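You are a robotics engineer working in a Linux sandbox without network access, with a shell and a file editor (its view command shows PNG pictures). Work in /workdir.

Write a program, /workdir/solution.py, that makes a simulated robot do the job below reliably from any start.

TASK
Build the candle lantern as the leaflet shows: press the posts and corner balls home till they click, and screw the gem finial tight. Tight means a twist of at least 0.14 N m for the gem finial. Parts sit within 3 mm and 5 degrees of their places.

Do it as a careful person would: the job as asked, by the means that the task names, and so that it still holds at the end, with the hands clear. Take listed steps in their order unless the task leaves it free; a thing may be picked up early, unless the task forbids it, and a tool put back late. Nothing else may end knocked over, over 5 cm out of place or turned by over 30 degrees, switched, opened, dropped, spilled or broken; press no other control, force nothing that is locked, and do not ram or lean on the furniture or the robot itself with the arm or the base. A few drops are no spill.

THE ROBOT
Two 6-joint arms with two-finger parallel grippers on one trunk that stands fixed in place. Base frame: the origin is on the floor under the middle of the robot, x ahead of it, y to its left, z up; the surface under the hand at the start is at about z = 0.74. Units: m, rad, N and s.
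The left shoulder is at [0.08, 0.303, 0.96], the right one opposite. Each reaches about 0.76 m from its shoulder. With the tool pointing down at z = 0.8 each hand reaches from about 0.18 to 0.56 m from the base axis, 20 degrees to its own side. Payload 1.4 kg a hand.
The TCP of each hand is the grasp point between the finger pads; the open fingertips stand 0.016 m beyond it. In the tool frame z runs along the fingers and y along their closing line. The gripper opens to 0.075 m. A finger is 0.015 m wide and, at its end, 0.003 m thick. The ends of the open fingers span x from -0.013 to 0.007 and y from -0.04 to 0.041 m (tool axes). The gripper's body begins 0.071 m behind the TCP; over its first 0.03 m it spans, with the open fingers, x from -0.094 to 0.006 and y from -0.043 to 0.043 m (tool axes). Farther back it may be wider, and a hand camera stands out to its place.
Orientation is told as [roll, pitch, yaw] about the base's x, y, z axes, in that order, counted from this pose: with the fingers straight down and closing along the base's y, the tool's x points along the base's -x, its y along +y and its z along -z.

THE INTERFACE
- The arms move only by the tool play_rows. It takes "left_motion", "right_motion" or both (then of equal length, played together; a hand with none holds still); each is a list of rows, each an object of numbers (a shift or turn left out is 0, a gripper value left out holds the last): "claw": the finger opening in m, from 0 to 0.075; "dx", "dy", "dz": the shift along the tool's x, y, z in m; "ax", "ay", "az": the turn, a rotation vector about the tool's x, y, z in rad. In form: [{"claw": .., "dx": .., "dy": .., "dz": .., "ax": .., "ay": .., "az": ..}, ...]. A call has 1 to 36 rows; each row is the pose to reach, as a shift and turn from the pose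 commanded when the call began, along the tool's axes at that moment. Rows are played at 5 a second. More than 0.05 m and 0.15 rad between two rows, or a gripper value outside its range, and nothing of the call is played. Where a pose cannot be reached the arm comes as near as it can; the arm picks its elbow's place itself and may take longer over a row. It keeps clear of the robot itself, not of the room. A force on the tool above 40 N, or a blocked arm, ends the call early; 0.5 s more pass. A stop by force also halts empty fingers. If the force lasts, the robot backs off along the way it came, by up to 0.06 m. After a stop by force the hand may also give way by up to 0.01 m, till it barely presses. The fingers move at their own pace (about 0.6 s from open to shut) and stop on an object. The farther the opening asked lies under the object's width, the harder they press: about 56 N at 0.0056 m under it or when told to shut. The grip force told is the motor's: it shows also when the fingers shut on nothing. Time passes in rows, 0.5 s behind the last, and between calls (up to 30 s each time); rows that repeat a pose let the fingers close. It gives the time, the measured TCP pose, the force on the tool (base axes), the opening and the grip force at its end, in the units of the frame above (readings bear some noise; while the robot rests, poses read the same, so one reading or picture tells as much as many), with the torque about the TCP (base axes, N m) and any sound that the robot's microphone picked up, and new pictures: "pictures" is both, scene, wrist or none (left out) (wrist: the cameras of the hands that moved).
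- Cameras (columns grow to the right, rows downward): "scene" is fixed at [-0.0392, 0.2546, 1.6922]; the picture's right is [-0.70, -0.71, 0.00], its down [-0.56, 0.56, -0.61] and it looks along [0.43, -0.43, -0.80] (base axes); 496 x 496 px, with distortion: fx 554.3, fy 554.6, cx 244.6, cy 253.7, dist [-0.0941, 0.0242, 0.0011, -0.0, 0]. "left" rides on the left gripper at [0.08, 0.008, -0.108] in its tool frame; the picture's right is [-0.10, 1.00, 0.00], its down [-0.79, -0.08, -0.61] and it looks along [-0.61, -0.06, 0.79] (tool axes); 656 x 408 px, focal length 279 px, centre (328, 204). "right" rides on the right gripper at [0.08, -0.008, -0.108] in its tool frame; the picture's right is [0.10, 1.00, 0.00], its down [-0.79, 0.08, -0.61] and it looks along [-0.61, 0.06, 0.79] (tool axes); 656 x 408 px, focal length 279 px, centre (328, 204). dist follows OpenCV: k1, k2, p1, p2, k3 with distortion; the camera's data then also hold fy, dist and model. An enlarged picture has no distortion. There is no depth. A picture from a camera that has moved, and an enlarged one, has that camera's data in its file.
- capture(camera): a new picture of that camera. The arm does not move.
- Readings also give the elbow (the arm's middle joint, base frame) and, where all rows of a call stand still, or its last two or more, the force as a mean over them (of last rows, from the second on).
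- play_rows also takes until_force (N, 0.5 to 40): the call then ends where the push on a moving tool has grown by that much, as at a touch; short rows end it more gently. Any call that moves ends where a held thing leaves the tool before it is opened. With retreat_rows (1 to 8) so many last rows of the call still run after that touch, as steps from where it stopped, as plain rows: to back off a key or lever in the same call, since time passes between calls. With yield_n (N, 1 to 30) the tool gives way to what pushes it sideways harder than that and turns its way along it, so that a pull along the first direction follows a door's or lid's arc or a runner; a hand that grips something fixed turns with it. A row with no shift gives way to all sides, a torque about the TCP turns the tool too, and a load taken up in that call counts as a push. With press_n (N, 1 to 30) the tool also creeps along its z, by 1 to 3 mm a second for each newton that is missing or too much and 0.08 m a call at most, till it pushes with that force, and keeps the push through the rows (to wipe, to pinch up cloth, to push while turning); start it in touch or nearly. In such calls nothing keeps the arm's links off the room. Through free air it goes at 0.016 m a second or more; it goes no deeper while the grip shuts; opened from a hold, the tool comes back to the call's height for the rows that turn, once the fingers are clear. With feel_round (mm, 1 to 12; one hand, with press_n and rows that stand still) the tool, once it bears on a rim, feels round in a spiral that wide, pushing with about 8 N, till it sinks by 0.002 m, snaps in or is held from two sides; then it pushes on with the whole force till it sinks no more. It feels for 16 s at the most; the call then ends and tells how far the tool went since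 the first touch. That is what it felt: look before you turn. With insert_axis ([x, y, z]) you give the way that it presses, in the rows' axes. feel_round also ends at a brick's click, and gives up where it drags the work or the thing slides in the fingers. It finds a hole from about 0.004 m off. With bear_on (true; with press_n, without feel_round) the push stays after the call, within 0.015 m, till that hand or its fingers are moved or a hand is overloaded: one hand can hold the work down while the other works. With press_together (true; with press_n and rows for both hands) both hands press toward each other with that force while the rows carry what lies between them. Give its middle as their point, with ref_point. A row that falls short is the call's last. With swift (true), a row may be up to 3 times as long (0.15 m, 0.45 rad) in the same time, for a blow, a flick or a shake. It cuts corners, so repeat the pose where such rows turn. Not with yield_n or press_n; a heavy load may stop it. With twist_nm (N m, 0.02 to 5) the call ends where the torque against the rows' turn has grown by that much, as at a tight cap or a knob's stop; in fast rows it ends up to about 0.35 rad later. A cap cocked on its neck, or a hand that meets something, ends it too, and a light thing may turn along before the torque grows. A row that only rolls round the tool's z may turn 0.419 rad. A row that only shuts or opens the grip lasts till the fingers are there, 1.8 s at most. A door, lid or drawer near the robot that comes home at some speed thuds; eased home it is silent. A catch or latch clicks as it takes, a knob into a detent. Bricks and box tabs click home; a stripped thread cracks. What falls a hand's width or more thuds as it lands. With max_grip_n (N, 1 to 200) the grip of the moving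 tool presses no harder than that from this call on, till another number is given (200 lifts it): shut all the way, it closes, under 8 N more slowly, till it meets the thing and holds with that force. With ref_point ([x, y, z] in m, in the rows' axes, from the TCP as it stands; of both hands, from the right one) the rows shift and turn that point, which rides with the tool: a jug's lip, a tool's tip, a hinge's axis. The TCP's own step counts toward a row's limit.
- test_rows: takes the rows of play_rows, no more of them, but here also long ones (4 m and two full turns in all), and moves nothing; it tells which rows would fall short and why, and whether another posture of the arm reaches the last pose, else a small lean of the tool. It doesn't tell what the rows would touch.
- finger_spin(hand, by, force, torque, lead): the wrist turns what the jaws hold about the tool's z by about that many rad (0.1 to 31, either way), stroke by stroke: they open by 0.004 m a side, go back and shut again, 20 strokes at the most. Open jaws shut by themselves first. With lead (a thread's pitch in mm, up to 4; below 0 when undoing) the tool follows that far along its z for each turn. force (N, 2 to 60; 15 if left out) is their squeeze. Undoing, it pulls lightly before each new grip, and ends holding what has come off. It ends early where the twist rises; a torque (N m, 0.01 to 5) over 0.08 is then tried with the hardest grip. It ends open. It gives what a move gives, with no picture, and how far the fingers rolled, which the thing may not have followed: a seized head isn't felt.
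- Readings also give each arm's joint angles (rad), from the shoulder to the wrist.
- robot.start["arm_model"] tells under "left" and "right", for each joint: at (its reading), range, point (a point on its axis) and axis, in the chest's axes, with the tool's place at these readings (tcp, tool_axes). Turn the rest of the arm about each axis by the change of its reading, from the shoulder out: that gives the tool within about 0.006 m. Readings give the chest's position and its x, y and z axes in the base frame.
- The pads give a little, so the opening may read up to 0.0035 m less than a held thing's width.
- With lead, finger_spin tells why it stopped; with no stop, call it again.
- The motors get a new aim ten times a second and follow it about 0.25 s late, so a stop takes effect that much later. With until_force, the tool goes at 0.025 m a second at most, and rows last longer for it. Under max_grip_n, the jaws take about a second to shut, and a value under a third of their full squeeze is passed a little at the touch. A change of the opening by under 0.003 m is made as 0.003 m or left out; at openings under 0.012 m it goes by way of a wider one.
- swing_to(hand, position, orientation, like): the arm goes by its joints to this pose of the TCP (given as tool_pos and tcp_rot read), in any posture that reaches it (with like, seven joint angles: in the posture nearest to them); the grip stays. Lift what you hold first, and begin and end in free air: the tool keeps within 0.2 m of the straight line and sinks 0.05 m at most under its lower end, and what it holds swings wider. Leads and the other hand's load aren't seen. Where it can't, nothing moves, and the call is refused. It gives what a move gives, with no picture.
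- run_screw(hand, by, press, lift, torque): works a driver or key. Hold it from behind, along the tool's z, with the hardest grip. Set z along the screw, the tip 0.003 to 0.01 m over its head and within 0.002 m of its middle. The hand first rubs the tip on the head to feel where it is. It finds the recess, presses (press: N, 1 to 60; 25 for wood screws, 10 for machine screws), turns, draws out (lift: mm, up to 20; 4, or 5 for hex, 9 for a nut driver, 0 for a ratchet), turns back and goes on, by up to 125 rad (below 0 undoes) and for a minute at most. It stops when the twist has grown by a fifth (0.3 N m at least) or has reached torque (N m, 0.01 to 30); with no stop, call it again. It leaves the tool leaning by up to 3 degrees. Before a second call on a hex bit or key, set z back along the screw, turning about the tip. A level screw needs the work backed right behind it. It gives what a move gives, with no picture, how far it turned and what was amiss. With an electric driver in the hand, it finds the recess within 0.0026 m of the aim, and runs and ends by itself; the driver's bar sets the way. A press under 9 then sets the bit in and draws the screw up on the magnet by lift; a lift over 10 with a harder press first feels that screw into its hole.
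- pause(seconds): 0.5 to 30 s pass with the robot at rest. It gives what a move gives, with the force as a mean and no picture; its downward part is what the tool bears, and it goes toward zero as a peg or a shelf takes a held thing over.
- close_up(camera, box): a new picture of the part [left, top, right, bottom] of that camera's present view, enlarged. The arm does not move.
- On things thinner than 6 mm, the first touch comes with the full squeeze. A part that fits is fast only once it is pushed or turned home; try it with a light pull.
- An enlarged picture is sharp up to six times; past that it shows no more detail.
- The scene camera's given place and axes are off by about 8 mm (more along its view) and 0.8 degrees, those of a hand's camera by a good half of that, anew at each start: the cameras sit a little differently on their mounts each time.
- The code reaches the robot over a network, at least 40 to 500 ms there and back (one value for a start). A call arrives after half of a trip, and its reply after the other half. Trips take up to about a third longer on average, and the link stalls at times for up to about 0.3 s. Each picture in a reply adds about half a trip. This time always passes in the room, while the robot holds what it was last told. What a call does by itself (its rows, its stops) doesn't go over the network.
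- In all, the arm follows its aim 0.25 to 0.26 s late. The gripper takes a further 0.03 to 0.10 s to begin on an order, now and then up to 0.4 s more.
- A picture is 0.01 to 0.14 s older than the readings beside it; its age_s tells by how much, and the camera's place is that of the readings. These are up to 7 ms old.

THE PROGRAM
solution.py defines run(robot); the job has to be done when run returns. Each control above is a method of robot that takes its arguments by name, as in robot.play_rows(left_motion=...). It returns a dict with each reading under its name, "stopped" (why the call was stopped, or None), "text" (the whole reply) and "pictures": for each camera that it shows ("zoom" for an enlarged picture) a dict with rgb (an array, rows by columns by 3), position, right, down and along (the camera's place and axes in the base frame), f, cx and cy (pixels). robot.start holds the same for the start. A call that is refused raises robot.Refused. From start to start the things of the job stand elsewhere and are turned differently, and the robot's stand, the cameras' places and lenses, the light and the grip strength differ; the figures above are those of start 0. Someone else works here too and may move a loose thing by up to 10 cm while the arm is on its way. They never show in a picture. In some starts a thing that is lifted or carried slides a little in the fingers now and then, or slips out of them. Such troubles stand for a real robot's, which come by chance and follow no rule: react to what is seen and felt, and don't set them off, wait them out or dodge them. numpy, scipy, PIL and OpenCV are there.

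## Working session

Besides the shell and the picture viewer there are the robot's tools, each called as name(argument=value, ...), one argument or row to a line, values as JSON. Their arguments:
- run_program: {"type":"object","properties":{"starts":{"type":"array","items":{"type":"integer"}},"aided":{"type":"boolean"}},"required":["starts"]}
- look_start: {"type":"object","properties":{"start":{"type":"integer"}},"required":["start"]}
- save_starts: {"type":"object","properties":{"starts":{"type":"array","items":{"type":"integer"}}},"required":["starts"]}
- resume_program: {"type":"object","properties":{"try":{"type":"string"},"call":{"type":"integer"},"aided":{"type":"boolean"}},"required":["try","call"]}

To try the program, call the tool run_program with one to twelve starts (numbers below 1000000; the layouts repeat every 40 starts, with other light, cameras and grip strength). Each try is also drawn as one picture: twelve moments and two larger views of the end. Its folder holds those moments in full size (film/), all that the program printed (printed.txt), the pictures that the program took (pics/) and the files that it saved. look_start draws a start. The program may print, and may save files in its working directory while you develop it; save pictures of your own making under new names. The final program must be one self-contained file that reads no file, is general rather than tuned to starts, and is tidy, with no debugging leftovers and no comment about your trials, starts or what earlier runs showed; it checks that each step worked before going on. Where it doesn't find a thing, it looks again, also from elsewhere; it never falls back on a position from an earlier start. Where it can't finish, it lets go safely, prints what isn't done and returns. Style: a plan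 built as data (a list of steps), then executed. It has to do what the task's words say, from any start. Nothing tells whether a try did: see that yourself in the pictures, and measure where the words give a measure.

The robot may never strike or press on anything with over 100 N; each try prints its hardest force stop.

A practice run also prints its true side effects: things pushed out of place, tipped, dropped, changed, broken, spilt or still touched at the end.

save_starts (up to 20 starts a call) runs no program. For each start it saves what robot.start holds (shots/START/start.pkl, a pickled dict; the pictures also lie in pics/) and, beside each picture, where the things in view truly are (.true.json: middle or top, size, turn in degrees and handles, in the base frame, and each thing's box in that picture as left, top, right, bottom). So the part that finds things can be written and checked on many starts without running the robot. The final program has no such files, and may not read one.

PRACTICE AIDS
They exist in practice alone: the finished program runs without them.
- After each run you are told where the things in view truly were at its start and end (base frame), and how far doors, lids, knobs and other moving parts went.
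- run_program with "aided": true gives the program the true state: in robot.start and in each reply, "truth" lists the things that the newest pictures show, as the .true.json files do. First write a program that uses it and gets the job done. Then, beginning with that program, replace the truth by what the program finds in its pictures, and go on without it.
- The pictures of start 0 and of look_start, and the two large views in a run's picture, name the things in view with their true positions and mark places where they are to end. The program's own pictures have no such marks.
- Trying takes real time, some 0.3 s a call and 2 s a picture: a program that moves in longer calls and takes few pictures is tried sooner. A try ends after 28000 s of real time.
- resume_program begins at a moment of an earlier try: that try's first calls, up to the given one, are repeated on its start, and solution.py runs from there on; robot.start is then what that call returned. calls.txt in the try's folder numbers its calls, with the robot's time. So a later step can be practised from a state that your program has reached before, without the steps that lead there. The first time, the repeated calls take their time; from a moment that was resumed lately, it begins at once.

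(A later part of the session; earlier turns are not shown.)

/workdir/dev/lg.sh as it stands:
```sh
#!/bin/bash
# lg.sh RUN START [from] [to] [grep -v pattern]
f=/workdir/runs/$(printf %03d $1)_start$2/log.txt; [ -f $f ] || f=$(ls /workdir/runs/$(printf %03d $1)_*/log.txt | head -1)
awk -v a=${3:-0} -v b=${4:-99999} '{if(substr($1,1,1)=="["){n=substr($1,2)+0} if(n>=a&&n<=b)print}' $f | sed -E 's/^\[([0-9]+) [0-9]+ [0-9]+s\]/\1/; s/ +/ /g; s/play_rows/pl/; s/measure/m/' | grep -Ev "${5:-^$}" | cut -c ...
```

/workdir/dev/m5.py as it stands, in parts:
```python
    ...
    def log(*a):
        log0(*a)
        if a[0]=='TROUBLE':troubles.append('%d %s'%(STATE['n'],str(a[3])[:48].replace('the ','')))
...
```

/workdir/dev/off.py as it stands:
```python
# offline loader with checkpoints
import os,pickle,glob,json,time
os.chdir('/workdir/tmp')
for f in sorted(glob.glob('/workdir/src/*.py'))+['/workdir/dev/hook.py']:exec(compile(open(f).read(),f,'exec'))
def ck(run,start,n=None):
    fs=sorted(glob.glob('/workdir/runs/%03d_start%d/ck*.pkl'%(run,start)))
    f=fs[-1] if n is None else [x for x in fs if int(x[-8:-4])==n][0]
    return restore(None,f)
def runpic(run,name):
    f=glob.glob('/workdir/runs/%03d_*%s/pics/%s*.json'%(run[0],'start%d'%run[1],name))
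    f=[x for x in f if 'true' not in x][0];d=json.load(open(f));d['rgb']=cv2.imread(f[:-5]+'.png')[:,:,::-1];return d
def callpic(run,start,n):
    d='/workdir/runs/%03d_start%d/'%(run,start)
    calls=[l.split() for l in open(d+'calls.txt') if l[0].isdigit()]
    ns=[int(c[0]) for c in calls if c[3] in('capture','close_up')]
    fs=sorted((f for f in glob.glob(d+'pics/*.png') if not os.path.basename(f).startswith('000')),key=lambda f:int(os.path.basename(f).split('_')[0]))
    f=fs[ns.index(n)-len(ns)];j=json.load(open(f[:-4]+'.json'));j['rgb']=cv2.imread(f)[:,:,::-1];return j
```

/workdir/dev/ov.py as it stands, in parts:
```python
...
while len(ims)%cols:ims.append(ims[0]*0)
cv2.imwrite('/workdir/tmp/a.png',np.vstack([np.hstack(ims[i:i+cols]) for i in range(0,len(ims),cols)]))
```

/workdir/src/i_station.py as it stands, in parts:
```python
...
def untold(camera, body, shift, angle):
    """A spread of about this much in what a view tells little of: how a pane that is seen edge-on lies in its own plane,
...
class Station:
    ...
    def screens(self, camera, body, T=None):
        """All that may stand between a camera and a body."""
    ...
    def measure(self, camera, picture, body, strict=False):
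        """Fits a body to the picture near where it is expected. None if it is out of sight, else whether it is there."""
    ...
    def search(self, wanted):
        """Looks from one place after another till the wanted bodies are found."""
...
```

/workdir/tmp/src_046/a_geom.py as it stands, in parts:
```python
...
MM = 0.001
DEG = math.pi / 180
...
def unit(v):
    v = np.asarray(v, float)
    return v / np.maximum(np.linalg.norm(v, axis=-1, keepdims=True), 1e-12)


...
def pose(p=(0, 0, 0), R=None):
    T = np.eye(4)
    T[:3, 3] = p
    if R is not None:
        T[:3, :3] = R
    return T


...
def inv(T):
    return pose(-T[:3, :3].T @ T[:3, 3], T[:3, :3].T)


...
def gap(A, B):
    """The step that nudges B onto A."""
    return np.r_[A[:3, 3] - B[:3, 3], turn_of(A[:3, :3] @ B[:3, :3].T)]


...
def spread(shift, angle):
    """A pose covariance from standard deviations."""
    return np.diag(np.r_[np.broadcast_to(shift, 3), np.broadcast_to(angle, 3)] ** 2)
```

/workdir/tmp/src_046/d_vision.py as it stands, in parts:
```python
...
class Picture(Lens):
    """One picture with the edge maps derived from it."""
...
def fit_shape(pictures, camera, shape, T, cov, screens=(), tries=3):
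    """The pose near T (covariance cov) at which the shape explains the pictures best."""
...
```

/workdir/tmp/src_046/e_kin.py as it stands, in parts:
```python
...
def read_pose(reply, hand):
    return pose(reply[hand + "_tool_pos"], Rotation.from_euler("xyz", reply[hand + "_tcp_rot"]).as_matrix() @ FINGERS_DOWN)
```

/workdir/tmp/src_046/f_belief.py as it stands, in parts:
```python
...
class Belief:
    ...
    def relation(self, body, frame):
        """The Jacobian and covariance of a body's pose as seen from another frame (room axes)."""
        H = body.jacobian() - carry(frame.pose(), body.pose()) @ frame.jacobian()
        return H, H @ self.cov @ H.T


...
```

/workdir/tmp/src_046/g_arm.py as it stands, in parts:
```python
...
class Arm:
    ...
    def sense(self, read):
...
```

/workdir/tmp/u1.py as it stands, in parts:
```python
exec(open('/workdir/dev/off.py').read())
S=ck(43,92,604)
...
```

```bash
cd /workdir; cat dev/ov.py; W=130 dev/lg.sh 46 125 584 592; ls runs/046_start125/o | awk -F_ '$1>=584 && $1<=645' | tr '\n' ' '; cat > tmp/u2.py <<'E'
exec(open('/workdir/dev/off.py').read())
import sys
run,start=map(int,sys.argv[1].split(':'));cols=int(sys.argv[2]);sc=float(sys.argv[3]);ims=[]
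for n in map(int,sys.argv[4:]):
    o=glob.glob('/workdir/runs/%03d_start%d/o/%04d_*'%(run,start,n))
    im=cv2.imread(o[0]) if o else np.ascontiguousarray(callpic(run,start,n)['rgb'][:,:,::-1])
    if not o:cv2.putText(im,str(n),(4,400),0,.55,(0,255,0),2)
    ims.append(cv2.resize(im,(int(656*sc),int(408*sc)),interpolation=cv2.INTER_AREA))
while len(ims)%cols:ims.append(ims[0]*0)
cv2.imwrite('/workdir/tmp/a.png',np.vstack([np.hstack(ims[i:i+cols]) for i in range(0,len(ims),cols)]))
E
python tmp/u2.py 46:125 3 0.7 585 586 587 588 589 590 591 592 642
```

```text
import sys,glob,cv2,numpy as np
# ov.py RUN cols scale prefixes...
run=glob.glob('/workdir/runs/%03d_*%s'%(int(sys.argv[1].split(':')[0]),'start'+sys.argv[1].split(':')[1] if ':' in sys.argv[1] else ''))[0];cols=int(sys.argv[2]);z=float(sys.argv[3]);ims=[]
for a in sys.argv[4:]:
    n,_,name=a.partition('_')
    fs=sorted(glob.glob(f'{run}/o/{int(n):04d}_{name}*.jpg')) if n.isdigit() else sorted(glob.glob(f'{run}/{a}'))
    ims+=[cv2.resize(cv2.imread(f),None,fx=z,fy=z,interpolation=cv2.INTER_AREA) for f in fs]
h=max(i.shape[0] for i in ims);w=max(i.shape[1] for i in ims);ims=[cv2.copyMakeBorder(i,0,h-i.shape[0],0,w-i.shape[1],0) for i in ims]
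while len(ims)%cols:ims.append(ims[0]*0)
cv2.imwrite('/workdir/tmp/a.png',np.vstack([np.hstack(ims[i:i+cols]) for i in range(0,len(ims),cols)]))
585 m r pane 1 True sup 0.60 seen 0.56 surp 0 moved [ 0.3 0. -0.3 0. -0.1 -0.1] z1.5
586 m r plinth None sup 0.62 seen 0.07 surp -1 moved [ 0. -0. -0. -0. -0. 0.] z2.6
587 m r post 1 True sup 0.76 seen 0.53 surp 5 moved [-0.2 -1.7 -0.8 -0.1 0.1 0.9] z3.6
588 m r post 4 None sup 0.00 seen 0.00 surp -1 moved [ 0. 0. -0. -0. -0. -0.] z4.5
589 m l plinth None sup 0.88 seen 0.07 surp -1 moved [-0. 0. 0. -0. 0. 0.] z2.6
590 m l post 1 None sup 0.46 seen 0.08 surp -1 moved [ 0. 0. -0. -0. 0. 0.] z3.2
591 m l post 4 True sup 0.81 seen 0.16 surp 13 moved [-8. 1.7 -4.1 0.4 0.4 -0.7] z2.7
592 m l pane 1 True sup 0.79 seen 0.90 surp 18 moved [ 4.5 -2.6 4.3 -0.3 0.9 0.8] z3.0
592 ALIGN [ 1.37 6.04 24.36 0.59 1.17 0.34] doubt 0.68
0585_pane1.jpg 0587_post1.jpg 0591_post4.jpg 0592_pane1.jpg 0597_pane1.jpg 0599_post1.jpg 0604_pane1.jpg 0609_pane1.jpg 0611_post1.jpg 0616_pane1.jpg 0621_pane1.jpg 0623_post1.jpg 0628_pane1.jpg 0635_pane1.jpg 0637_post1.jpg 0642_pane1.jpg 0643_pane1.jpg 
```

View /workdir/tmp/a.png

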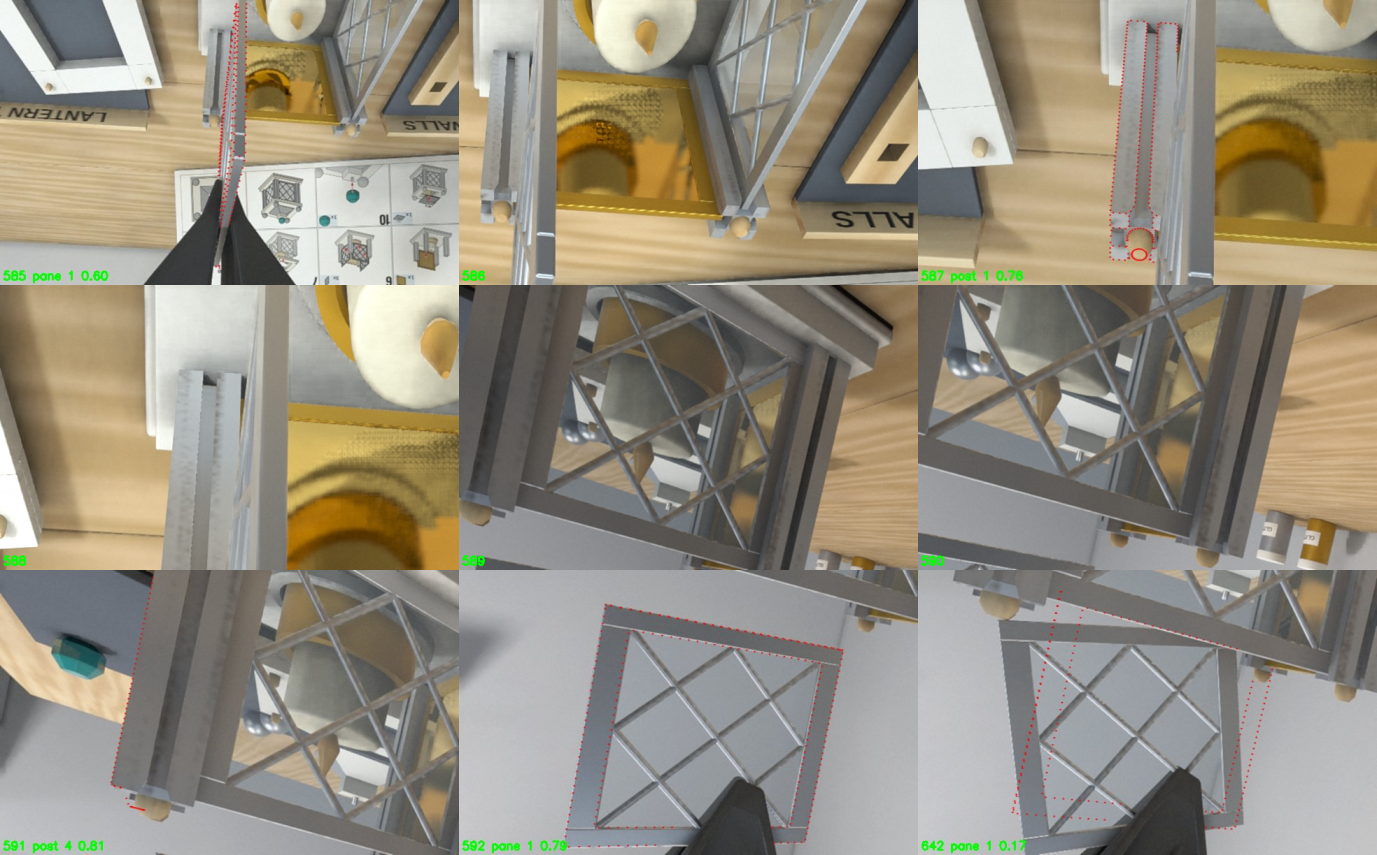

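```bash
cd /workdir; W=130 dev/lg.sh 46 123 598 660 'test_rows|FRONT| m . (left|right) |pl ' | head -50; echo;  W=130 dev/lg.sh 46 127 562 577 'test_rows|FRONT| m . (left|right) |pl '; echo; W=130 dev/lg.sh 46 121 0 70 'test_rows|FRONT| m . (left|right) |pl |ball|finial|roof|cup|candle' | tail -40
```

```text
598 m l plinth True sup 0.84 seen 0.21 surp 1 moved [ 0.1 -0.5 0.2 -0. -0. 0. ] z2.4
599 m l pane 1 True sup 0.66 seen 0.51 surp 5 moved [ 2.7 -3.5 -0.8 -0.3 -0.3 0.5] z2.9
599 SEATED [None, True] [ 0.13 -0.16 -0.63 -0.29 -0.31 0.34]
599 CHECKPOINT right lattice pane
601 FETCH pane 2 right cost 2.8 tilt 36 [ 8.86 0. 79.68] slant 0
603 m r rack True sup 0.86 seen 0.39 surp 1 moved [-1.3 -0.2 0.2 -0.1 0. 0. ] z1.0
604 m r pane 2 True sup 0.63 seen 0.70 surp 3 moved [ 0.7 -1.8 0.1 0. -2.3 0.1] z2.2
607 m r pane 2 False sup 0.21 seen 0.65 surp -1 moved [ 0. 0. -0. -0. 0. 0.] z2.0
609 TROUBLE right lattice pane : the pane 2 is not where it should be
613 m l plinth None sup 0.64 seen 0.34 surp -1 moved [ 0. -0. 0. 0. -0. 0.] z1.0
613 m l rack True sup 0.76 seen 0.59 surp 1 moved [-1.7 0.9 0.1 0.1 0.2 -0. ] z1.0
613 m l tray None sup 0.70 seen 0.01 surp -1 moved [ 0. 0. -0. 0. -0. 0.] z1.0
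614 m l pane 2 True sup 0.59 seen 0.79 surp 3 moved [ 0.8 1. -0.1 -0. -0.2 -0.1] z4.5
616 FETCH pane 2 right cost 5.2 tilt 24 [-18.27 0. 80.67] slant 0
618 m r rack True sup 0.82 seen 0.52 surp 1 moved [-0.6 0.2 0.4 -0. -0. -0. ] z1.0
619 m r pane 2 False sup 0.38 seen 0.79 surp -1 moved [ 0. -0. 0. -0. 0. 0.] z2.1
621 TROUBLE right lattice pane : the pane 2 is not where it should be
625 m l plinth None sup 0.68 seen 0.29 surp -1 moved [ 0. 0. -0. 0. 0. 0.] z1.0
625 m l rack True sup 0.73 seen 0.70 surp 1 moved [-0.2 0.6 0.2 0. 0. -0. ] z1.0
625 m l tray True sup 0.70 seen 0.41 surp 0 moved [ 0.1 0.1 -0.4 0. -0. -0. ] z1.0
626 m l pane 2 True sup 0.60 seen 0.75 surp 2 moved [-0.1 -0.4 -0.7 -0. 0. -0.1] z4.0 MEM 421
628 FETCH pane 2 right cost 7.6 tilt 36 [ 8.86 0. 79.68] slant 0
630 m r rack True sup 0.86 seen 0.41 surp 1 moved [-0.9 0.3 0.3 -0. 0. 0. ] z1.0
631 m r pane 2 False sup 0.37 seen 0.72 surp -1 moved [-0. -0. 0. 0. 0. 0.] z2.1
633 TROUBLE right lattice pane : the pane 2 is not where it should be
637 m l plinth None sup 0.69 seen 0.30 surp -1 moved [ 0. 0. 0. 0. -0. 0.] z1.0
637 m l rack True sup 0.74 seen 0.61 surp 1 moved [-0.7 0.3 0.4 0. 0. -0.1] z1.0
637 m l tray None sup 0.55 seen 0.03 surp -1 moved [ 0. 0. 0. -0. -0. 0.] z1.0
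638 m l pane 2 False sup 0.54 seen 0.78 surp -1 moved [ 0. 0. -0. -0. -0. 0.] z4.5
639 examine pane 2 sup 0.34 seen 0.37 col 0.54 [ 0.34 -0.01 0.75] tilt 92/90
642 m l plinth None sup 0.69 seen 0.22 surp -1 moved [-0. -0. -0. -0. 0. -0.] z1.0
642 m l rack True sup 0.76 seen 0.84 surp 0 moved [ 0.9 -0.3 0.7 -0.1 -0.1 0.1] z1.0
642 m l tray None sup 0.00 seen 0.00 surp -1 moved [-0. -0. 0. 0. 0. -0.] z1.0
643 m l pane 2 True sup 0.60 seen 0.79 surp 3 moved [-0.6 -0.2 -0.5 -0. 0.2 0. ] z3.2
645 FETCH pane 3 right cost 10.2 tilt 48 [ 8.2 0. 78.53] slant 0
647 m r rack True sup 0.80 seen 0.32 surp 3 moved [-0.9 -0.2 0.7 -0.1 -0. -0.1] z1.0
648 m r pane 3 True sup 0.65 seen 0.65 surp 1 moved [-0. 0.1 -0.1 0. -2.1 -0. ] z2.2
652 m r pane 3 True sup 0.70 seen 0.67 surp 0 moved [-0.4 -0.3 -0.3 -0. 0. 0. ] z2.0
659 m r pane 3 True sup 0.83 seen 0.56 surp 0 moved [ 0.1 1.5 -0.2 1.1 -0. -0.1] z1.5
660 m r pane 3 True sup 0.83 seen 0.56 surp 0 moved [-0. 0.6 0.1 0.4 0. -0. ] z1.5
660 PLACE costs [ 2.25 1000001.55]

562 m r pane 2 True sup 0.65 seen 0.64 surp 0 moved [ 0. 0.1 -0.1 -0.1 -0. 0. ] z1.5
562 PLACE costs [ 1.3 1000000.91]
564 LOOKOUTS 373 [3.13 3.26 3.3 3.33]
568 m r pane 2 True sup 0.51 seen 0.64 surp 1 moved [-0.5 0.1 0. 0.1 0.3 -0. ] z1.5
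569 m r plinth None sup 0.00 seen 0.00 surp -1 moved [-0. 0. 0. -0. -0. -0.] z2.0
570 m r post 2 True sup 0.71 seen 0.21 surp 9 moved [-0.9 10.4 -0.5 0.7 0.1 2.3] z3.5
571 m r post 4 None sup 0.00 seen 0.00 surp -1 moved [-0. 0. 0. -0. 0. -0.] z4.5
572 m l plinth None sup 0.83 seen 0.06 surp -1 moved [0. 0. 0. 0. 0. 0.] z2.1
573 m l post 2 None sup 0.00 seen 0.00 surp -1 moved [ 0. 0. -0. -0. 0. 0.] z3.0
574 m l post 4 None sup 0.00 seen 0.00 surp -1 moved [ 0. -0. 0. -0. -0. -0.] z2.6
575 m l pane 2 True sup 0.62 seen 0.90 surp 5 moved [-2.2 -2.9 0.2 -0.5 -0.3 -0.5] z3.9
575 ALIGN [ 0.44 -4.62 23.06 0.22 -0.23 -2.07] doubt 2.14
576 TROUBLE right lattice pane : no camera shows the seat for the pane 2
577 m r pane 2 True sup 0.55 seen 0.64 surp 0 moved [ 0.6 0.1 -0.1 0.1 -0.2 -0. ] z1.5
577 PLACE costs [ 3.36 1000000.9 ]

5 CHECKPOINT arms calibrated
10 examine plinth sup 0.71 seen 0.88 col 0.97 [ 0.37 -0.23 0.74] tilt 1/0 MEM 265
10 examine rack sup 0.67 seen 0.46 col 0.96 [0.46 0.01 0.81] tilt 0/0 MEM 294
14 m r plinth False sup 0.49 seen 0.66 surp -1 moved [ 0. 0. 0. 0. -0. -0.] z1.0 MEM 313
14 examine rack sup 0.47 seen 0.53 col 0.69 [0.46 0.03 0.8 ] tilt 3/0
15 examine frame sup 0.34 seen 0.78 col 0.73 [ 0.52 -0.53 0.76] tilt 4/0
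16 examine frame sup 0.25 seen 0.64 col 0.60 [0.57 0.17 0.75] tilt 4/0 MEM 380
25 CUTS 0.6535802573157727 [np.float64(0.8280607154794474), np.float64(0.6591383778503718)]
25 CUTS 0.6566435466263053 [np.float64(0.8281429147894612), np.float64(0.6612352062612019)]
25 examine tray sup 0.73 seen 0.64 col 0.37 [ 0.45 -0.48 0.76] tilt 0/0
29 m l plinth None sup 0.67 seen 0.19 surp -1 moved [ 0. 0. 0. 0. -0. 0.] z1.0
29 m l rack None sup 0.53 seen 0.70 surp -1 moved [-0. -0. -0. -0. 0. 0.] z1.0
30 examine frame sup 0.41 seen 0.38 col 0.40 [0.61 0.07 0.75] tilt 11/0
34 m r plinth None sup 0.64 seen 0.39 surp -1 moved [-0. 0. -0. 0. -0. 0.] z1.0
34 m r rack True sup 0.45 seen 0.82 surp 2 moved [-3.8 0.2 -1.8 -0.2 0.7 -0. ] z1.0
35 examine frame sup 0.95 seen 0.45 col 1.00 [ 0.51 -0.43 0.76] tilt 1/0
39 m l plinth None sup 0.82 seen 0.06 surp -1 moved [ 0. 0. 0. -0. -0. -0.] z1.0
39 m l rack True sup 0.58 seen 0.84 surp 13 moved [-21. -9.7 9.4 -1.2 -0.7 -3.3] z1.0
39 examine tray sup 0.00 seen 0.00 col 0.77 [ 0.26 -0.46 0.76] tilt 0/0
39 examine tray sup 0.00 seen 0.00 col 0.77 [ 0.48 -0.46 0.76] tilt 0/0
39 examine tray sup 0.00 seen 0.00 col 0.67 [ 0.44 -0.63 0.76] tilt 0/0
42 m l plinth None sup 0.00 seen 0.00 surp -1 moved [ 0. -0. 0. -0. 0. 0.] z1.0
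42 m l rack True sup 0.55 seen 0.76 surp 5 moved [-0.3 6.7 3.3 0.2 -0.6 0.2] z1.0
46 m r plinth True sup 0.57 seen 0.81 surp 5 moved [ 0.6 8.2 -1. 0.3 -0. 0.1] z1.0
46 m r rack True sup 0.58 seen 0.53 surp 2 moved [ 0.5 -2.3 -0. -0.1 0.2 -0.2] z1.0
46 examine tray sup 0.73 seen 0.64 col 0.40 [ 0.4 -0.46 0.77] tilt 1/0
50 m l plinth None sup 0.66 seen 0.37 surp -1 moved [-0. 0. -0. 0. 0. 0.] z1.0
50 m l rack True sup 0.68 seen 0.57 surp 2 moved [-0.3 -1.3 -0.3 -0.1 0.2 -0.3] z1.0
54 m r plinth True sup 0.65 seen 0.54 surp 1 moved [ 2.8 1.2 -0.4 -0. -0.2 -0.1] z1.0
54 m r rack None sup 0.00 seen 0.00 surp -1 moved [-0. -0. 0. 0. 0. -0.] z1.0
54 examine tray sup 0.66 seen 0.59 col 0.61 [ 0.45 -0.47 0.76] tilt 1/0
57 m r plinth True sup 0.58 seen 0.82 surp 0 moved [-1.4 -0.3 -0.6 -0.1 0.2 -0.1] z1.0
57 m r rack None sup 0.66 seen 0.34 surp -1 moved [-0. 0. -0. 0. 0. 0.] z1.0
57 m r tray None sup 0.56 seen 0.03 surp -1 moved [-0. 0. -0. -0. -0. -0.] z1.0
58 m r plinth False sup 0.51 seen 0.82 surp -1 moved [-0. -0. -0. -0. -0. 0.] z2.2
59 pause r 0 {'seconds': 0.5} F[2. 0. 0.] T[ 0.03 -0.03 -0.04] w13.7 
63 TROUBLE arms calibrated : the cameras do not agree where the plinth is
67 examine plinth sup 0.70 seen 0.88 col 0.97 [ 0.38 -0.22 0.74] tilt 4/0
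67 examine rack sup 0.48 seen 0.56 col 0.92 [0.47 0.02 0.81] tilt 0/0
68 examine frame sup 0.92 seen 0.87 col 0.93 [ 0.5 -0.43 0.76] tilt 0/0
```

```bash
cd /workdir; python tmp/u2.py 46:123 3 0.7 604 607 619 631 638 648
```

```text
(no output)
```

View /workdir/tmp/a.png

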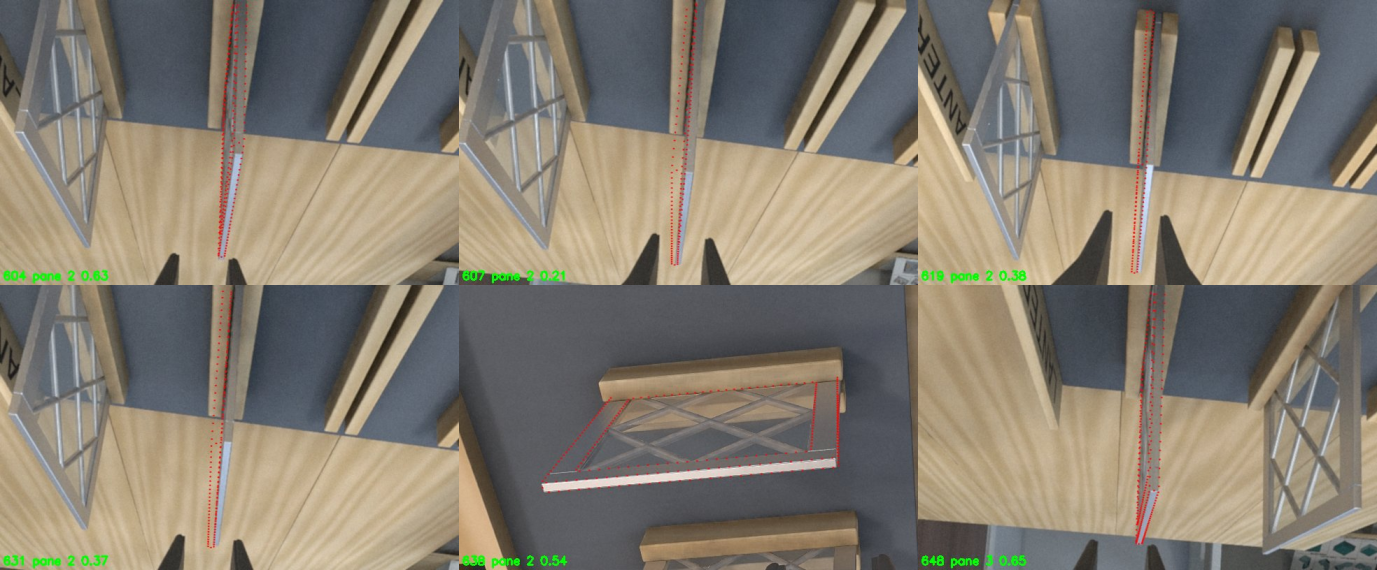

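```bash
cd /workdir; sed -n 95,300p src/d_vision.py
```

```text
        points, tangents, weights, dark = shape.edges(own_eye)
        self.whole = weights.sum()
        keep = np.flatnonzero(picture.shows(moved(to_camera @ T, points), 5))
        keep = keep[~shape.hides(own_eye, points[keep])]
        for screen, place, margin in screens:
            keep = keep[~screen.hides(moved(inv(place), eye), moved(inv(place) @ T, points[keep]), margin)]
        self.seen = weights[keep].sum()
        everywhere = picture.project(moved(to_camera @ T, points[keep])).astype(np.float32)
        if len(keep) > limit:
            keep = keep[np.linspace(0, len(keep) - 1, limit).astype(int)]
        self.points, self.weights, self.dark = points[keep], weights[keep], dark[keep]
        world = moved(T, self.points)
        c = moved(to_camera, world)
        self.pixels = picture.project(c)
        lens = np.zeros((len(c), 2, 3))
        lens[:, 0, 0] = lens[:, 1, 1] = 1
        lens[:, :, 2] = -c[:, :2] / c[:, 2:]
        self.scale = picture.f / c[:, 2]
        lens = lens * self.scale[:, None, None] @ to_camera[:3, :3]
        self.flow = np.concatenate([lens, np.cross((world - T[:3, 3])[:, None], lens)], 2)
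        along = np.einsum("nij,nj->ni", lens, tangents[keep] @ T[:3, :3].T)
        self.weights = self.weights * np.clip(1.5 * np.linalg.norm(along, axis=1) / self.scale, 0, 1)
        self.along = unit(along)
        self.normals = self.along[:, ::-1] * [1, -1]
        self.jacobian = np.einsum("ni,nij->nj", self.normals, self.flow)
        aside, ahead = (np.abs(np.float32(way) @ everywhere.T - np.float32((way * self.pixels).sum(1))[:, None])
                        for way in (self.normals, self.along))
        crowded = ((aside > 0.6) & (aside < 3) & (ahead < 0.5 * shape.spacing * MM * self.scale[:, None])).any(1)
        self.weights = self.weights * np.where(crowded, 0.25, 1)

    def candidates(self, reach):
        """Offsets and strengths of the picture's edges on a line across each point, and whether glare hides them."""
        steps = np.arange(-reach - 2, reach + 3.0)
        pixels = (self.pixels[:, None, None] + steps[:, None, None] * self.normals[:, None, None]
                  + np.array([-2.0, 0, 2])[:, None] * self.along[:, None, None])
        colours = self.picture.sample(pixels)
        across = (colours[:, 2:] - colours[:, :-2]).mean(2) / 2
        lengthwise = (colours[:, 1:-1, 2] - colours[:, 1:-1, 0]) / 4
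        steep = np.sqrt((across ** 2).mean(2))
        left, mid, right = steep[:, :-2], steep[:, 1:-1], steep[:, 2:]
        offsets = steps[2:-2] + np.clip(0.5 * (left - right) / np.minimum(left - 2 * mid + right, -1e-6), -0.5, 0.5)
        strength = mid ** 2 / (mid ** 2 + self.picture.floor ** 2 + 6 * (lengthwise[:, 1:-1] ** 2).mean(2))
        wrong_side = self.dark[:, None] * across[:, 1:-1].sum(2) > 0
        strength = strength * ((mid > left) & (mid >= right)) * np.where(wrong_side, 0.15, 1)
        glare = colours[:, np.abs(steps) < 4].min((1, 2, 3)) > GLARE
        return offsets, strength * (0.6 + 0.4 * mid / (mid.max(1, keepdims=True) + 1e-6)), glare


class Fit:
    """A fitted pose; info is what the pictures alone tell about it, around the point T nudged by pull."""

    def __init__(self, T, info=None, pull=None, support=0.0, seen=0.0, length=0.0, surprise=0.0):
        self.T, self.info, self.pull, self.support, self.seen, self.length = T, info, pull, support, seen, length
        self.score = support - 0.004 * surprise
        self.evidence = length * (self.score - 0.4)


def rough_steps(outlines, cov, wanted):
    """The few most promising steps from the outlines' pose, by a coarse-to-fine random search."""
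    flow = np.concatenate([o.flow for o in outlines])
    values, vectors = np.linalg.eigh(cov)
    root = vectors * np.sqrt(np.maximum(values, 0))
    _, travel, axes = np.linalg.svd((flow @ root).reshape(-1, 6) / math.sqrt(len(flow)), full_matrices=False)
    root = root @ axes.T
    slack = 2
    while np.prod(np.maximum(2.2 * travel / slack, 1)) > 3000:
        slack *= 2
    rng = np.random.default_rng(0)
    cells = np.prod(np.maximum(2.2 * travel / slack, 1))
    draws = rng.normal(size=(int(200 + 3 * cells), 6)) * np.where(travel > slack / 3, 1.25, 0)
    draws[0] = 0
    while True:
        score = 0
        for o in outlines:
            shifts = (draws @ (o.flow @ root).reshape(-1, 6).T).astype(np.float32).reshape(len(draws), -1, 2)
            score = score + o.picture.edge_score(slack, o.pixels + shifts, direction_bins(o.normals)) @ o.weights
        score = score / sum(o.weights.sum() for o in outlines) - 0.004 * (draws ** 2).sum(1)
        draws, best = draws[np.argsort(-score)], []
        while len(draws) and len(best) < (wanted if slack == 1 else 12):
            best.append(draws[0])
            draws = draws[np.linalg.norm((draws - draws[0]) * travel, axis=1) > max(2.5, slack)]
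        if slack == 1:
            return [root @ z for z in best]
        jitter = rng.normal(size=(150, 1, 6)) * np.minimum(0.45 * slack / np.maximum(travel, 1e-9), 0.8)
        jitter[0] = 0
        draws, slack = (np.array(best) + jitter).reshape(-1, 6), slack // 2


def refine(pictures, camera, shape, start, prior, cov, screens):
    """Pulls the shape's edges onto the pictures' edges, from a start within a few pixels."""
    T, stiffness = start, np.linalg.inv(cov)
    for widths in ((2.0, 1.6, 1.3, 1.0), (1.0, 0.8, 0.8, 0.8)):
        outlines = [o for o in (Outline(p, camera, shape, T, screens) for p in pictures) if len(o.points) > 3]
        if not outlines:
            return Fit(T)
        offsets, strength, glare = (np.concatenate(part) for part in zip(*(o.candidates(6) for o in outlines)))
        jacobian, weights, scale = (np.concatenate([getattr(o, name) for o in outlines])
                                    for name in ("jacobian", "weights", "scale"))
        variance = (0.4 ** 2 + (0.08 * MM * scale) ** 2) * max(4, weights.sum() / 30)
        step, away = np.zeros(6), gap(T, prior)
        for width in widths:
            misfit = offsets - (jacobian @ step)[:, None]
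            match = strength * np.exp(-0.5 * misfit ** 2 / (width ** 2 + (0.1 * MM * scale[:, None]) ** 2))
            share = match / (match.sum(1, keepdims=True) + 0.15)
            trust = weights * share.sum(1) / variance
            target = (share * offsets).sum(1) / np.maximum(share.sum(1), 1e-9)
            info, pull = jacobian.T * trust @ jacobian, jacobian.T @ (trust * target)
            step = np.linalg.solve(info + stiffness, pull - stiffness @ away)
        T = nudged(T, step)
    telling = weights * np.where(glare, 0.2, 1)
    length, away = sum(o.seen for o in outlines), gap(T, prior)
    return Fit(T, info, pull - info @ step, telling @ match.max(1) / telling.sum(), min(1.0, length / outlines[0].whole),
               length * telling.sum() / weights.sum(), away @ stiffness @ away)


def fit_shape(pictures, camera, shape, T, cov, screens=(), tries=3):
    """The pose near T (covariance cov) at which the shape explains the pictures best."""
    outlines = [o for o in (Outline(p, camera, shape, T, screens, 200) for p in pictures) if len(o.points) > 3]
    if not outlines:
        return Fit(T)
    fits = [refine(pictures, camera, shape, nudged(T, step), T, cov, screens)
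            for step in rough_steps(outlines, cov, tries)]
    return max(fits, key=lambda fit: fit.score)


def sightings(picture, camera, kind, rests, allowed):
    """(score, pose) of the best places on the table at which the picture shows such a thing, for each way to lie."""
    eye, axes = camera[:3, 3], camera[:3, :3]
    size = kind.radius * picture.f / (1.15 * (eye[2] - TABLE))
    slack = int(np.clip(2 ** round(math.log2(size / 9)), 1, 8))
    floor = TABLE + (0 if kind in FLAT else MAT / 2)
    pixels = np.mgrid[0:picture.width:slack, 0:picture.height:slack].reshape(2, -1).T
    rays, tiles = picture.rays(pixels) @ axes.T, np.floor(pixels / (0.4 * picture.f)) @ [1, 100]
    found = []
    for number, rest in enumerate(rests):
        spots = eye + rays * (floor + moved(rest, kind.middle)[2] - eye[2]) / np.minimum(rays[:, 2:], -0.05)
        usable = allowed(spots)
        for tile in np.unique(tiles[usable]):
            here = spots[usable & (tiles == tile)]
            shifts = np.float32((here - here.mean(0)) @ axes)[:, None]
            for yaw in kind.yaws(rest, 1.3 * slack / min(size, 90)):
                T = pose(here.mean(0), (yawed(yaw) @ rest)[:3, :3]) @ pose(-kind.middle)
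                score = placings(picture, inv(camera) @ T, kind, shifts, slack)
                for _ in range(3):
                    best = score.argmax()
                    found.append((score[best], number, pose(here[best] - here.mean(0)) @ T))
                    score[np.linalg.norm(here - here[best], axis=1) < 0.7 * kind.radius] = 0
    kept = []
    for score, number, T in sorted(found, key=lambda entry: -entry[0])[:300]:
        middle = moved(T, kind.middle)
        if score > 0 and all(number != n or np.linalg.norm(middle - m) > 0.7 * kind.radius for _, _, n, m in kept):
            kept.append((score, T, number, middle))
    return [entry[:2] for entry in kept]


def placings(picture, view, kind, shifts, slack):
    """How well edges and colour match a thing at this pose in the camera's frame, for each of the shifts."""
    core, score = np.float32(moved(view, kind.core)), np.zeros(len(shifts))
    likely = picture.share(kind.tint, picture.project(core[::4] + shifts)) > 0.3
    if likely.any():
        eye = inv(view)[:3, 3]
        points, tangents, weights, _ = kind.shape.edges(eye)
        marks = np.searchsorted(np.cumsum(weights), (np.arange(60) + 0.5) / 60 * weights.sum())
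        marks = marks[~kind.shape.hides(eye, points[marks])]
        seen = np.float32(moved(view, points[marks]))
        along = picture.project(seen + MM * tangents[marks] @ view[:3, :3].T) - picture.project(seen)
        edges = picture.edge_score(slack, picture.project(seen + shifts[likely]), direction_bins(along[:, ::-1] * [1, -1]))
        colour = picture.share(kind.tint, picture.project(core + shifts[likely]))
        score[likely] = (edges.mean(1) + 0.1) * np.minimum(1.25 * colour, 1)
    return score


def aimed(T, way):
    """T, swung the shortest way till its z lies along way."""
    return pose(T[:3, 3], Rotation.align_vectors([way], [T[:3, 2]])[0].as_matrix() @ T[:3, :3])


def ball_attitudes(picture, camera, T):
    """The two likeliest poses of a ball at T that turn its hole towards the camera, if any do."""
    view = inv(camera) @ T
    steps = np.arange(3000) + 0.5
    ways = np.c_[np.cos(2.4 * steps), np.sin(2.4 * steps), 1 - steps / 1500]
    ways[:, :2] *= np.sqrt(1 - ways[:, 2:] ** 2)
    ways = ways[ways @ unit(view[:3, 3]) < -0.25]
    first = unit(np.cross(ways, (0.6, 0.8, 0)))
    angles = np.linspace(0, 2 * math.pi, 20, endpoint=False)[:, None, None]
    ring = (np.cos(angles) * first + np.sin(angles) * np.cross(ways, first)).transpose(1, 0, 2)
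    hole, lip, flat, rim = (picture.project(view[:3, 3] + (8 * ways[:, None] + radius * ring) * MM)
                            for radius in (2, 3.7, 6.2, 8.26))
    slack = 4 if picture.f / view[2, 3] > 3 / MM else 2
    edges = sum(picture.edge_score(slack, circle, direction_bins(
        (np.roll(circle, 1, 1) - np.roll(circle, -1, 1))[..., ::-1] * [1, -1])).mean(1) for circle in (lip, rim)) / 2
    inside, around = (picture.sample(circle).mean(2) for circle in (hole, flat))
    contrast = np.abs(around.mean(1) - inside.mean(1)) / (around.mean(1) + inside.mean(1) + 10)
    score, found = edges + np.minimum(contrast, 0.25) - around.std(1) / around.mean(1), []
    while len(found) < 2 and score.max() > 0.35:
        way = ways[score.argmax()]
        found.append(aimed(T, -camera[:3, :3] @ way))
        score[ways @ way > 0.97] = 0
    return found


def ball_profiles(picture, camera, T):
    """Poses of a ball at T whose flat, seen edge-on, would explain a straight stretch in its outline."""
    centre = moved(inv(camera), T[:3, 3])
    ways = np.array([turn(unit(centre) * k * 5 * DEG) @ unit(np.cross(centre, Y)) for k in range(72)])[:, None]
```

```bash
cd /workdir; sed -n 300,360p src/d_vision.py; cat > tmp/u3.py <<'E'
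# statistics of pane measures by the holder/approacher, in all recent runs
import re,glob,collections
c=collections.Counter()
for f in glob.glob('/workdir/runs/04[2356]_start*/log.txt')+glob.glob('/workdir/runs/03[78]_start*/log.txt'):
    for l in open(f):
        m=re.search(r'measure (.) (pane|mirror|post|plinth|frame|roof|cup|candle|finial|ball|rack)[ \d]* (True|False|None) sup (\S+) seen (\S+)',l)
        if m:c[m[2],m[3]]+=1
for k in sorted(c):print(k,c[k])
E
python tmp/u3.py
```

```text
    ways = np.array([turn(unit(centre) * k * 5 * DEG) @ unit(np.cross(centre, Y)) for k in range(72)])[:, None]
    offsets = np.linspace(-5, 5, 7)[:, None]
    line = centre + offsets * np.cross(unit(centre), ways) * MM
    arc = picture.project(line + np.sqrt(11.5 ** 2 - offsets ** 2) * ways * MM)
    rounded = picture.edge_score(2, arc, direction_bins(arc - picture.project(centre))).mean(1)
    depths = np.arange(8, 10.1, 0.25)[:, None, None, None]
    straight = picture.edge_score(2, picture.project(line + depths * ways * MM), direction_bins(ways)).mean(2)
    depth, way = np.unravel_index((straight - rounded).argmax(), straight.shape)
    lean = math.asin(depths[depth].item() / 11.5) - math.asin(8 / 11.5)
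    holes = [math.cos(lean) * ways[way, 0] + side * math.sin(lean) * unit(centre) for side in (1, -1)]
    return [aimed(T, -camera[:3, :3] @ hole) for hole in holes if straight[depth, way] > rounded[way] + 0.42]


def unsure(ball):
    """Whether it is still open which way the hole of a ball points."""
    if not ball.parent:
        return True
    across = ball.pose()[:3, :2]
    return np.trace(across.T @ ball.belief.relation(ball, ball.parent)[1][3:, 3:] @ across) > (4 * DEG) ** 2


def hole_score(picture, camera, holed, blank):
    """How well the edges of a ball's hole show, less the unevenness of the flat around it."""
    ring = np.array([(r * math.cos(a), r * math.sin(a), -8) for r in (5.2, 6.2, 7.2) for a in np.arange(24) * 15 * DEG])
    flat = picture.sample(picture.project(moved(inv(camera) @ holed.T, ring * MM))).mean(1)
    gain = (holed.support * holed.length - blank.support * blank.length) / max(holed.length - blank.length, 20)
    return gain - 1.5 * min(flat.std() / flat.mean(), 0.15)


def fit_part(picture, camera, body, T, cov, screens, tries=3):
    """As fit_shape; but the thing may also lie at an echo of that pose, and a ball may have its hole anywhere else."""
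    fit = blank = fit_shape([picture], camera, body.shape, T, cov, screens, tries)
    if body.kind and fit.support < 0.8:
        echoes = [fit_shape([picture], camera, body.shape, fit.T @ echo, spread(3 * MM, 0.7 * DEG), screens, 2)
                  for echo in body.kind.echoes]
        fit = max([fit] + [echo for echo in echoes if echo.support > fit.support + 0.1], key=lambda entry: entry.evidence)
    if body.kind is not BALL or fit.seen < 0.3:
        return fit
    sight, options = unit(camera[:3, 3] - T[:3, 3]), []
    if sight @ T[:3, 2] < -0.2:
        blank = fit_shape([picture], camera, body.shape, aimed(T, UP if sight[2] > 0.4 else sight), cov, screens, tries)
        hidden = fit.length < blank.length + 20
        options.append((0.25 if hidden else hole_score(picture, camera, fit, blank) + 0.12, fit))
    for there in ball_attitudes(picture, camera, max(fit, blank, key=lambda entry: entry.evidence).T):
        holed = fit_shape([picture], camera, body.shape, there, spread(0.5 * MM, 4 * DEG), screens, 1)
        options.append((hole_score(picture, camera, holed, blank), holed))
    fit = max(options + [(0.24, blank)], key=lambda option: option[0])[1]
    if fit is not blank or blank.support < 0.5 or not unsure(body):
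        return fit
    cuts = [fit_shape([picture], camera, body.shape, there, spread(0.4 * MM, 4 * DEG), screens, 1)
            for there in ball_profiles(picture, camera, blank.T)]
    if cuts: log("CUTS", blank.support, [cut.support for cut in cuts])  #dev
    return max([cut for cut in cuts if cut.support > blank.support + 0.11] or [blank], key=lambda entry: entry.evidence)
('ball', 'False') 27
('ball', 'None') 2
('ball', 'True') 3026
('candle', 'False') 8
('candle', 'True') 546
('cup', 'False') 12
('cup', 'None') 1
('cup', 'True') 760
('finial', 'False') 6
('finial', 'True') 2785
('frame', 'False') 1
('frame', 'None') 10
('frame', 'True') 1701
('mirror', 'False') 26
('mirror', 'None') 170
('mirror', 'True') 1154
('pane', 'False') 92
('pane', 'None') 500
('pane', 'True') 3368
('plinth', 'False') 49
('plinth', 'None') 1860
('plinth', 'True') 5225
('post', 'False') 57
('post', 'None') 1299
('post', 'True') 8253
('rack', 'False') 8
('rack', 'None') 314
('rack', 'True') 1566
('roof', 'False') 6
('roof', 'True') 1960
```

```bash
cd /workdir; cat > tmp/u4.py <<'E'
exec(open('/workdir/dev/off.py').read())
SAVE=False
def pic(S,arm,n,run=46,start=123):
    p=Picture(callpic(run,start,n),arm.camera.level);arm.sense(p.read_pose@inv(arm.camera.mount));return p
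for r,n in((603,604),(603,607),(618,619),(630,631)):
    S=ck(46,123,599);arm=S.arms[0];b=S.bodies['pane 2'];arm.opening=.016
    S.measure(arm.camera,pic(S,arm,r),S.rack)
    if n==607:S.measure(arm.camera,pic(S,arm,604),b)
    p=pic(S,arm,n);cam=arm.camera
    cov=3*S.belief.relation(b,cam)[1]+spread(.5*MM,.5*DEG)
    print(n,'sd',np.sqrt(np.diag(cov))/U,'sight',unit(b.pose()[:3,3]-cam.pose()[:3,3])@b.pose()[:3,1])
    r=S.measure(cam,p,b);f=S.fit;print('  ',r,f.support,f.seen,gap(f.T,b.pose())/U)
    for dy in(-4.5,-3,-1.5,0,1.5,3,4.5):
        g=fit_shape([p],cam.pose(),b.shape,f.T@pose(Y*dy*MM),np.linalg.inv(np.linalg.inv(spread(1*MM,.7*DEG))+untold(cam,b,.4/MM,.6/DEG)),S.screens(cam,b),2)
        print('   dy',dy,'sup %.2f seen %.2f len %.0f'%(g.support,g.seen,g.length),gap(g.T,f.T)/U)
E
python tmp/u4.py
```

```text
604 sd [1.18 3.57 1.39 0.63 4.36 1.18] sight 0.012501725840441156
   True 0.6333129270303833 0.7030903680096898 [ 0.28 -2.23 -0.89  0.4  -0.03 -0.03]
   dy -4.5 sup 0.40 seen 0.65 len 116 [ 3.04 -0.87 -0.91  0.62  0.91  1.93]
   dy -3 sup 0.63 seen 0.70 len 143 [-0.08 -0.41 -0.07  0.15 -0.07  0.09]
   dy -1.5 sup 0.63 seen 0.70 len 143 [-0.12 -0.35 -0.13  0.13 -0.05  0.08]
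   dy 0 sup 0.63 seen 0.70 len 143 [-0.14 -0.32 -0.13  0.16 -0.04  0.09]
   dy 1.5 sup 0.63 seen 0.70 len 143 [-0.17 -0.26 -0.14  0.14 -0.02  0.08]
   dy 3 sup 0.63 seen 0.69 len 140 [-0.2  -0.19 -0.17  0.15 -0.01  0.09]
   dy 4.5 sup 0.61 seen 0.70 len 142 [-0.66  0.27  0.22 -0.06  0.28  0.12]
607 sd [2.03 3.55 2.28 0.68 0.64 0.63] sight 0.009786453436147218
   False 0.4201372591368432 0.7164786967418547 [ 3.36 -0.77 -0.19 -0.04 -0.44  0.48]
   dy -4.5 sup 0.37 seen 0.62 len 72 [ 3.89 -0.01  0.16  0.01 -2.27  1.39]
   dy -3 sup 0.34 seen 0.60 len 122 [ 1.95 -0.02 -0.06  0.48 -3.01 -0.16]
   dy -1.5 sup 0.42 seen 0.65 len 75 [-2.67  0.02  0.23 -0.33 -0.33 -0.43]
   dy 0 sup 0.42 seen 0.65 len 75 [-2.74  0.01  0.24 -0.33 -0.26 -0.36]
   dy 1.5 sup 0.63 seen 0.65 len 75 [-4.2  -0.23 -0.37  0.52  0.55 -0.65]
   dy 3 sup 0.65 seen 0.65 len 75 [-4.25 -0.31 -0.29  0.53  0.59 -0.62]
   dy 4.5 sup 0.65 seen 0.66 len 76 [-4.35  0.23 -0.02 -0.36  0.61 -0.7 ]
619 sd [1.18 3.54 1.47 0.64 4.36 1.18] sight -0.015280776807655676
   True 0.6135630517541748 0.7807708840808139 [-0.13 -0.42 -0.25 -0.13  0.    0.  ]
   dy -4.5 sup 0.59 seen 0.77 len 90 [ 0.47 -0.48 -0.21  0.65 -0.21 -0.12]
   dy -3 sup 0.61 seen 0.78 len 91 [ 0.26 -0.16  0.01 -0.08 -0.09 -0.05]
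   dy -1.5 sup 0.61 seen 0.78 len 91 [ 0.11 -0.18  0.02 -0.09 -0.01 -0.03]
   dy 0 sup 0.61 seen 0.78 len 91 [ 0.08 -0.17  0.   -0.09  0.01 -0.01]
   dy 1.5 sup 0.62 seen 0.78 len 91 [-0.02 -0.16  0.   -0.1   0.07  0.03]
   dy 3 sup 0.61 seen 0.78 len 91 [-0.02 -0.15 -0.02 -0.1   0.07  0.04]
   dy 4.5 sup 0.61 seen 0.78 len 91 [ 0.03 -0.59 -0.18  0.59  0.06  0.07]
631 sd [1.19 3.56 1.4  0.64 4.36 1.18] sight -0.018266681823099123
   True 0.6592109278110118 0.7164786967418547 [-0.08 -0.54 -0.44 -0.25 -0.01  0.01]
   dy -4.5 sup 0.49 seen 0.64 len 75 [ 1.89  0.03  0.03 -0.06 -1.04  0.11]
   dy -3 sup 0.63 seen 0.64 len 75 [ 0.08 -0.12  0.03 -0.06  0.01 -0.08]
   dy -1.5 sup 0.64 seen 0.64 len 75 [ 0.04 -0.11  0.04 -0.06  0.03 -0.06]
   dy 0 sup 0.65 seen 0.71 len 126 [ 0.07 -0.2   0.04  0.01 -0.    0.01]
   dy 1.5 sup 0.64 seen 0.71 len 126 [ 0.06 -0.18  0.02  0.    0.    0.01]
   dy 3 sup 0.65 seen 0.71 len 126 [ 0.04 -0.24  0.08 -0.    0.03 -0.01]
   dy 4.5 sup 0.65 seen 0.62 len 110 [-0.29  0.01 -0.03 -0.07  0.21  0.08]
```

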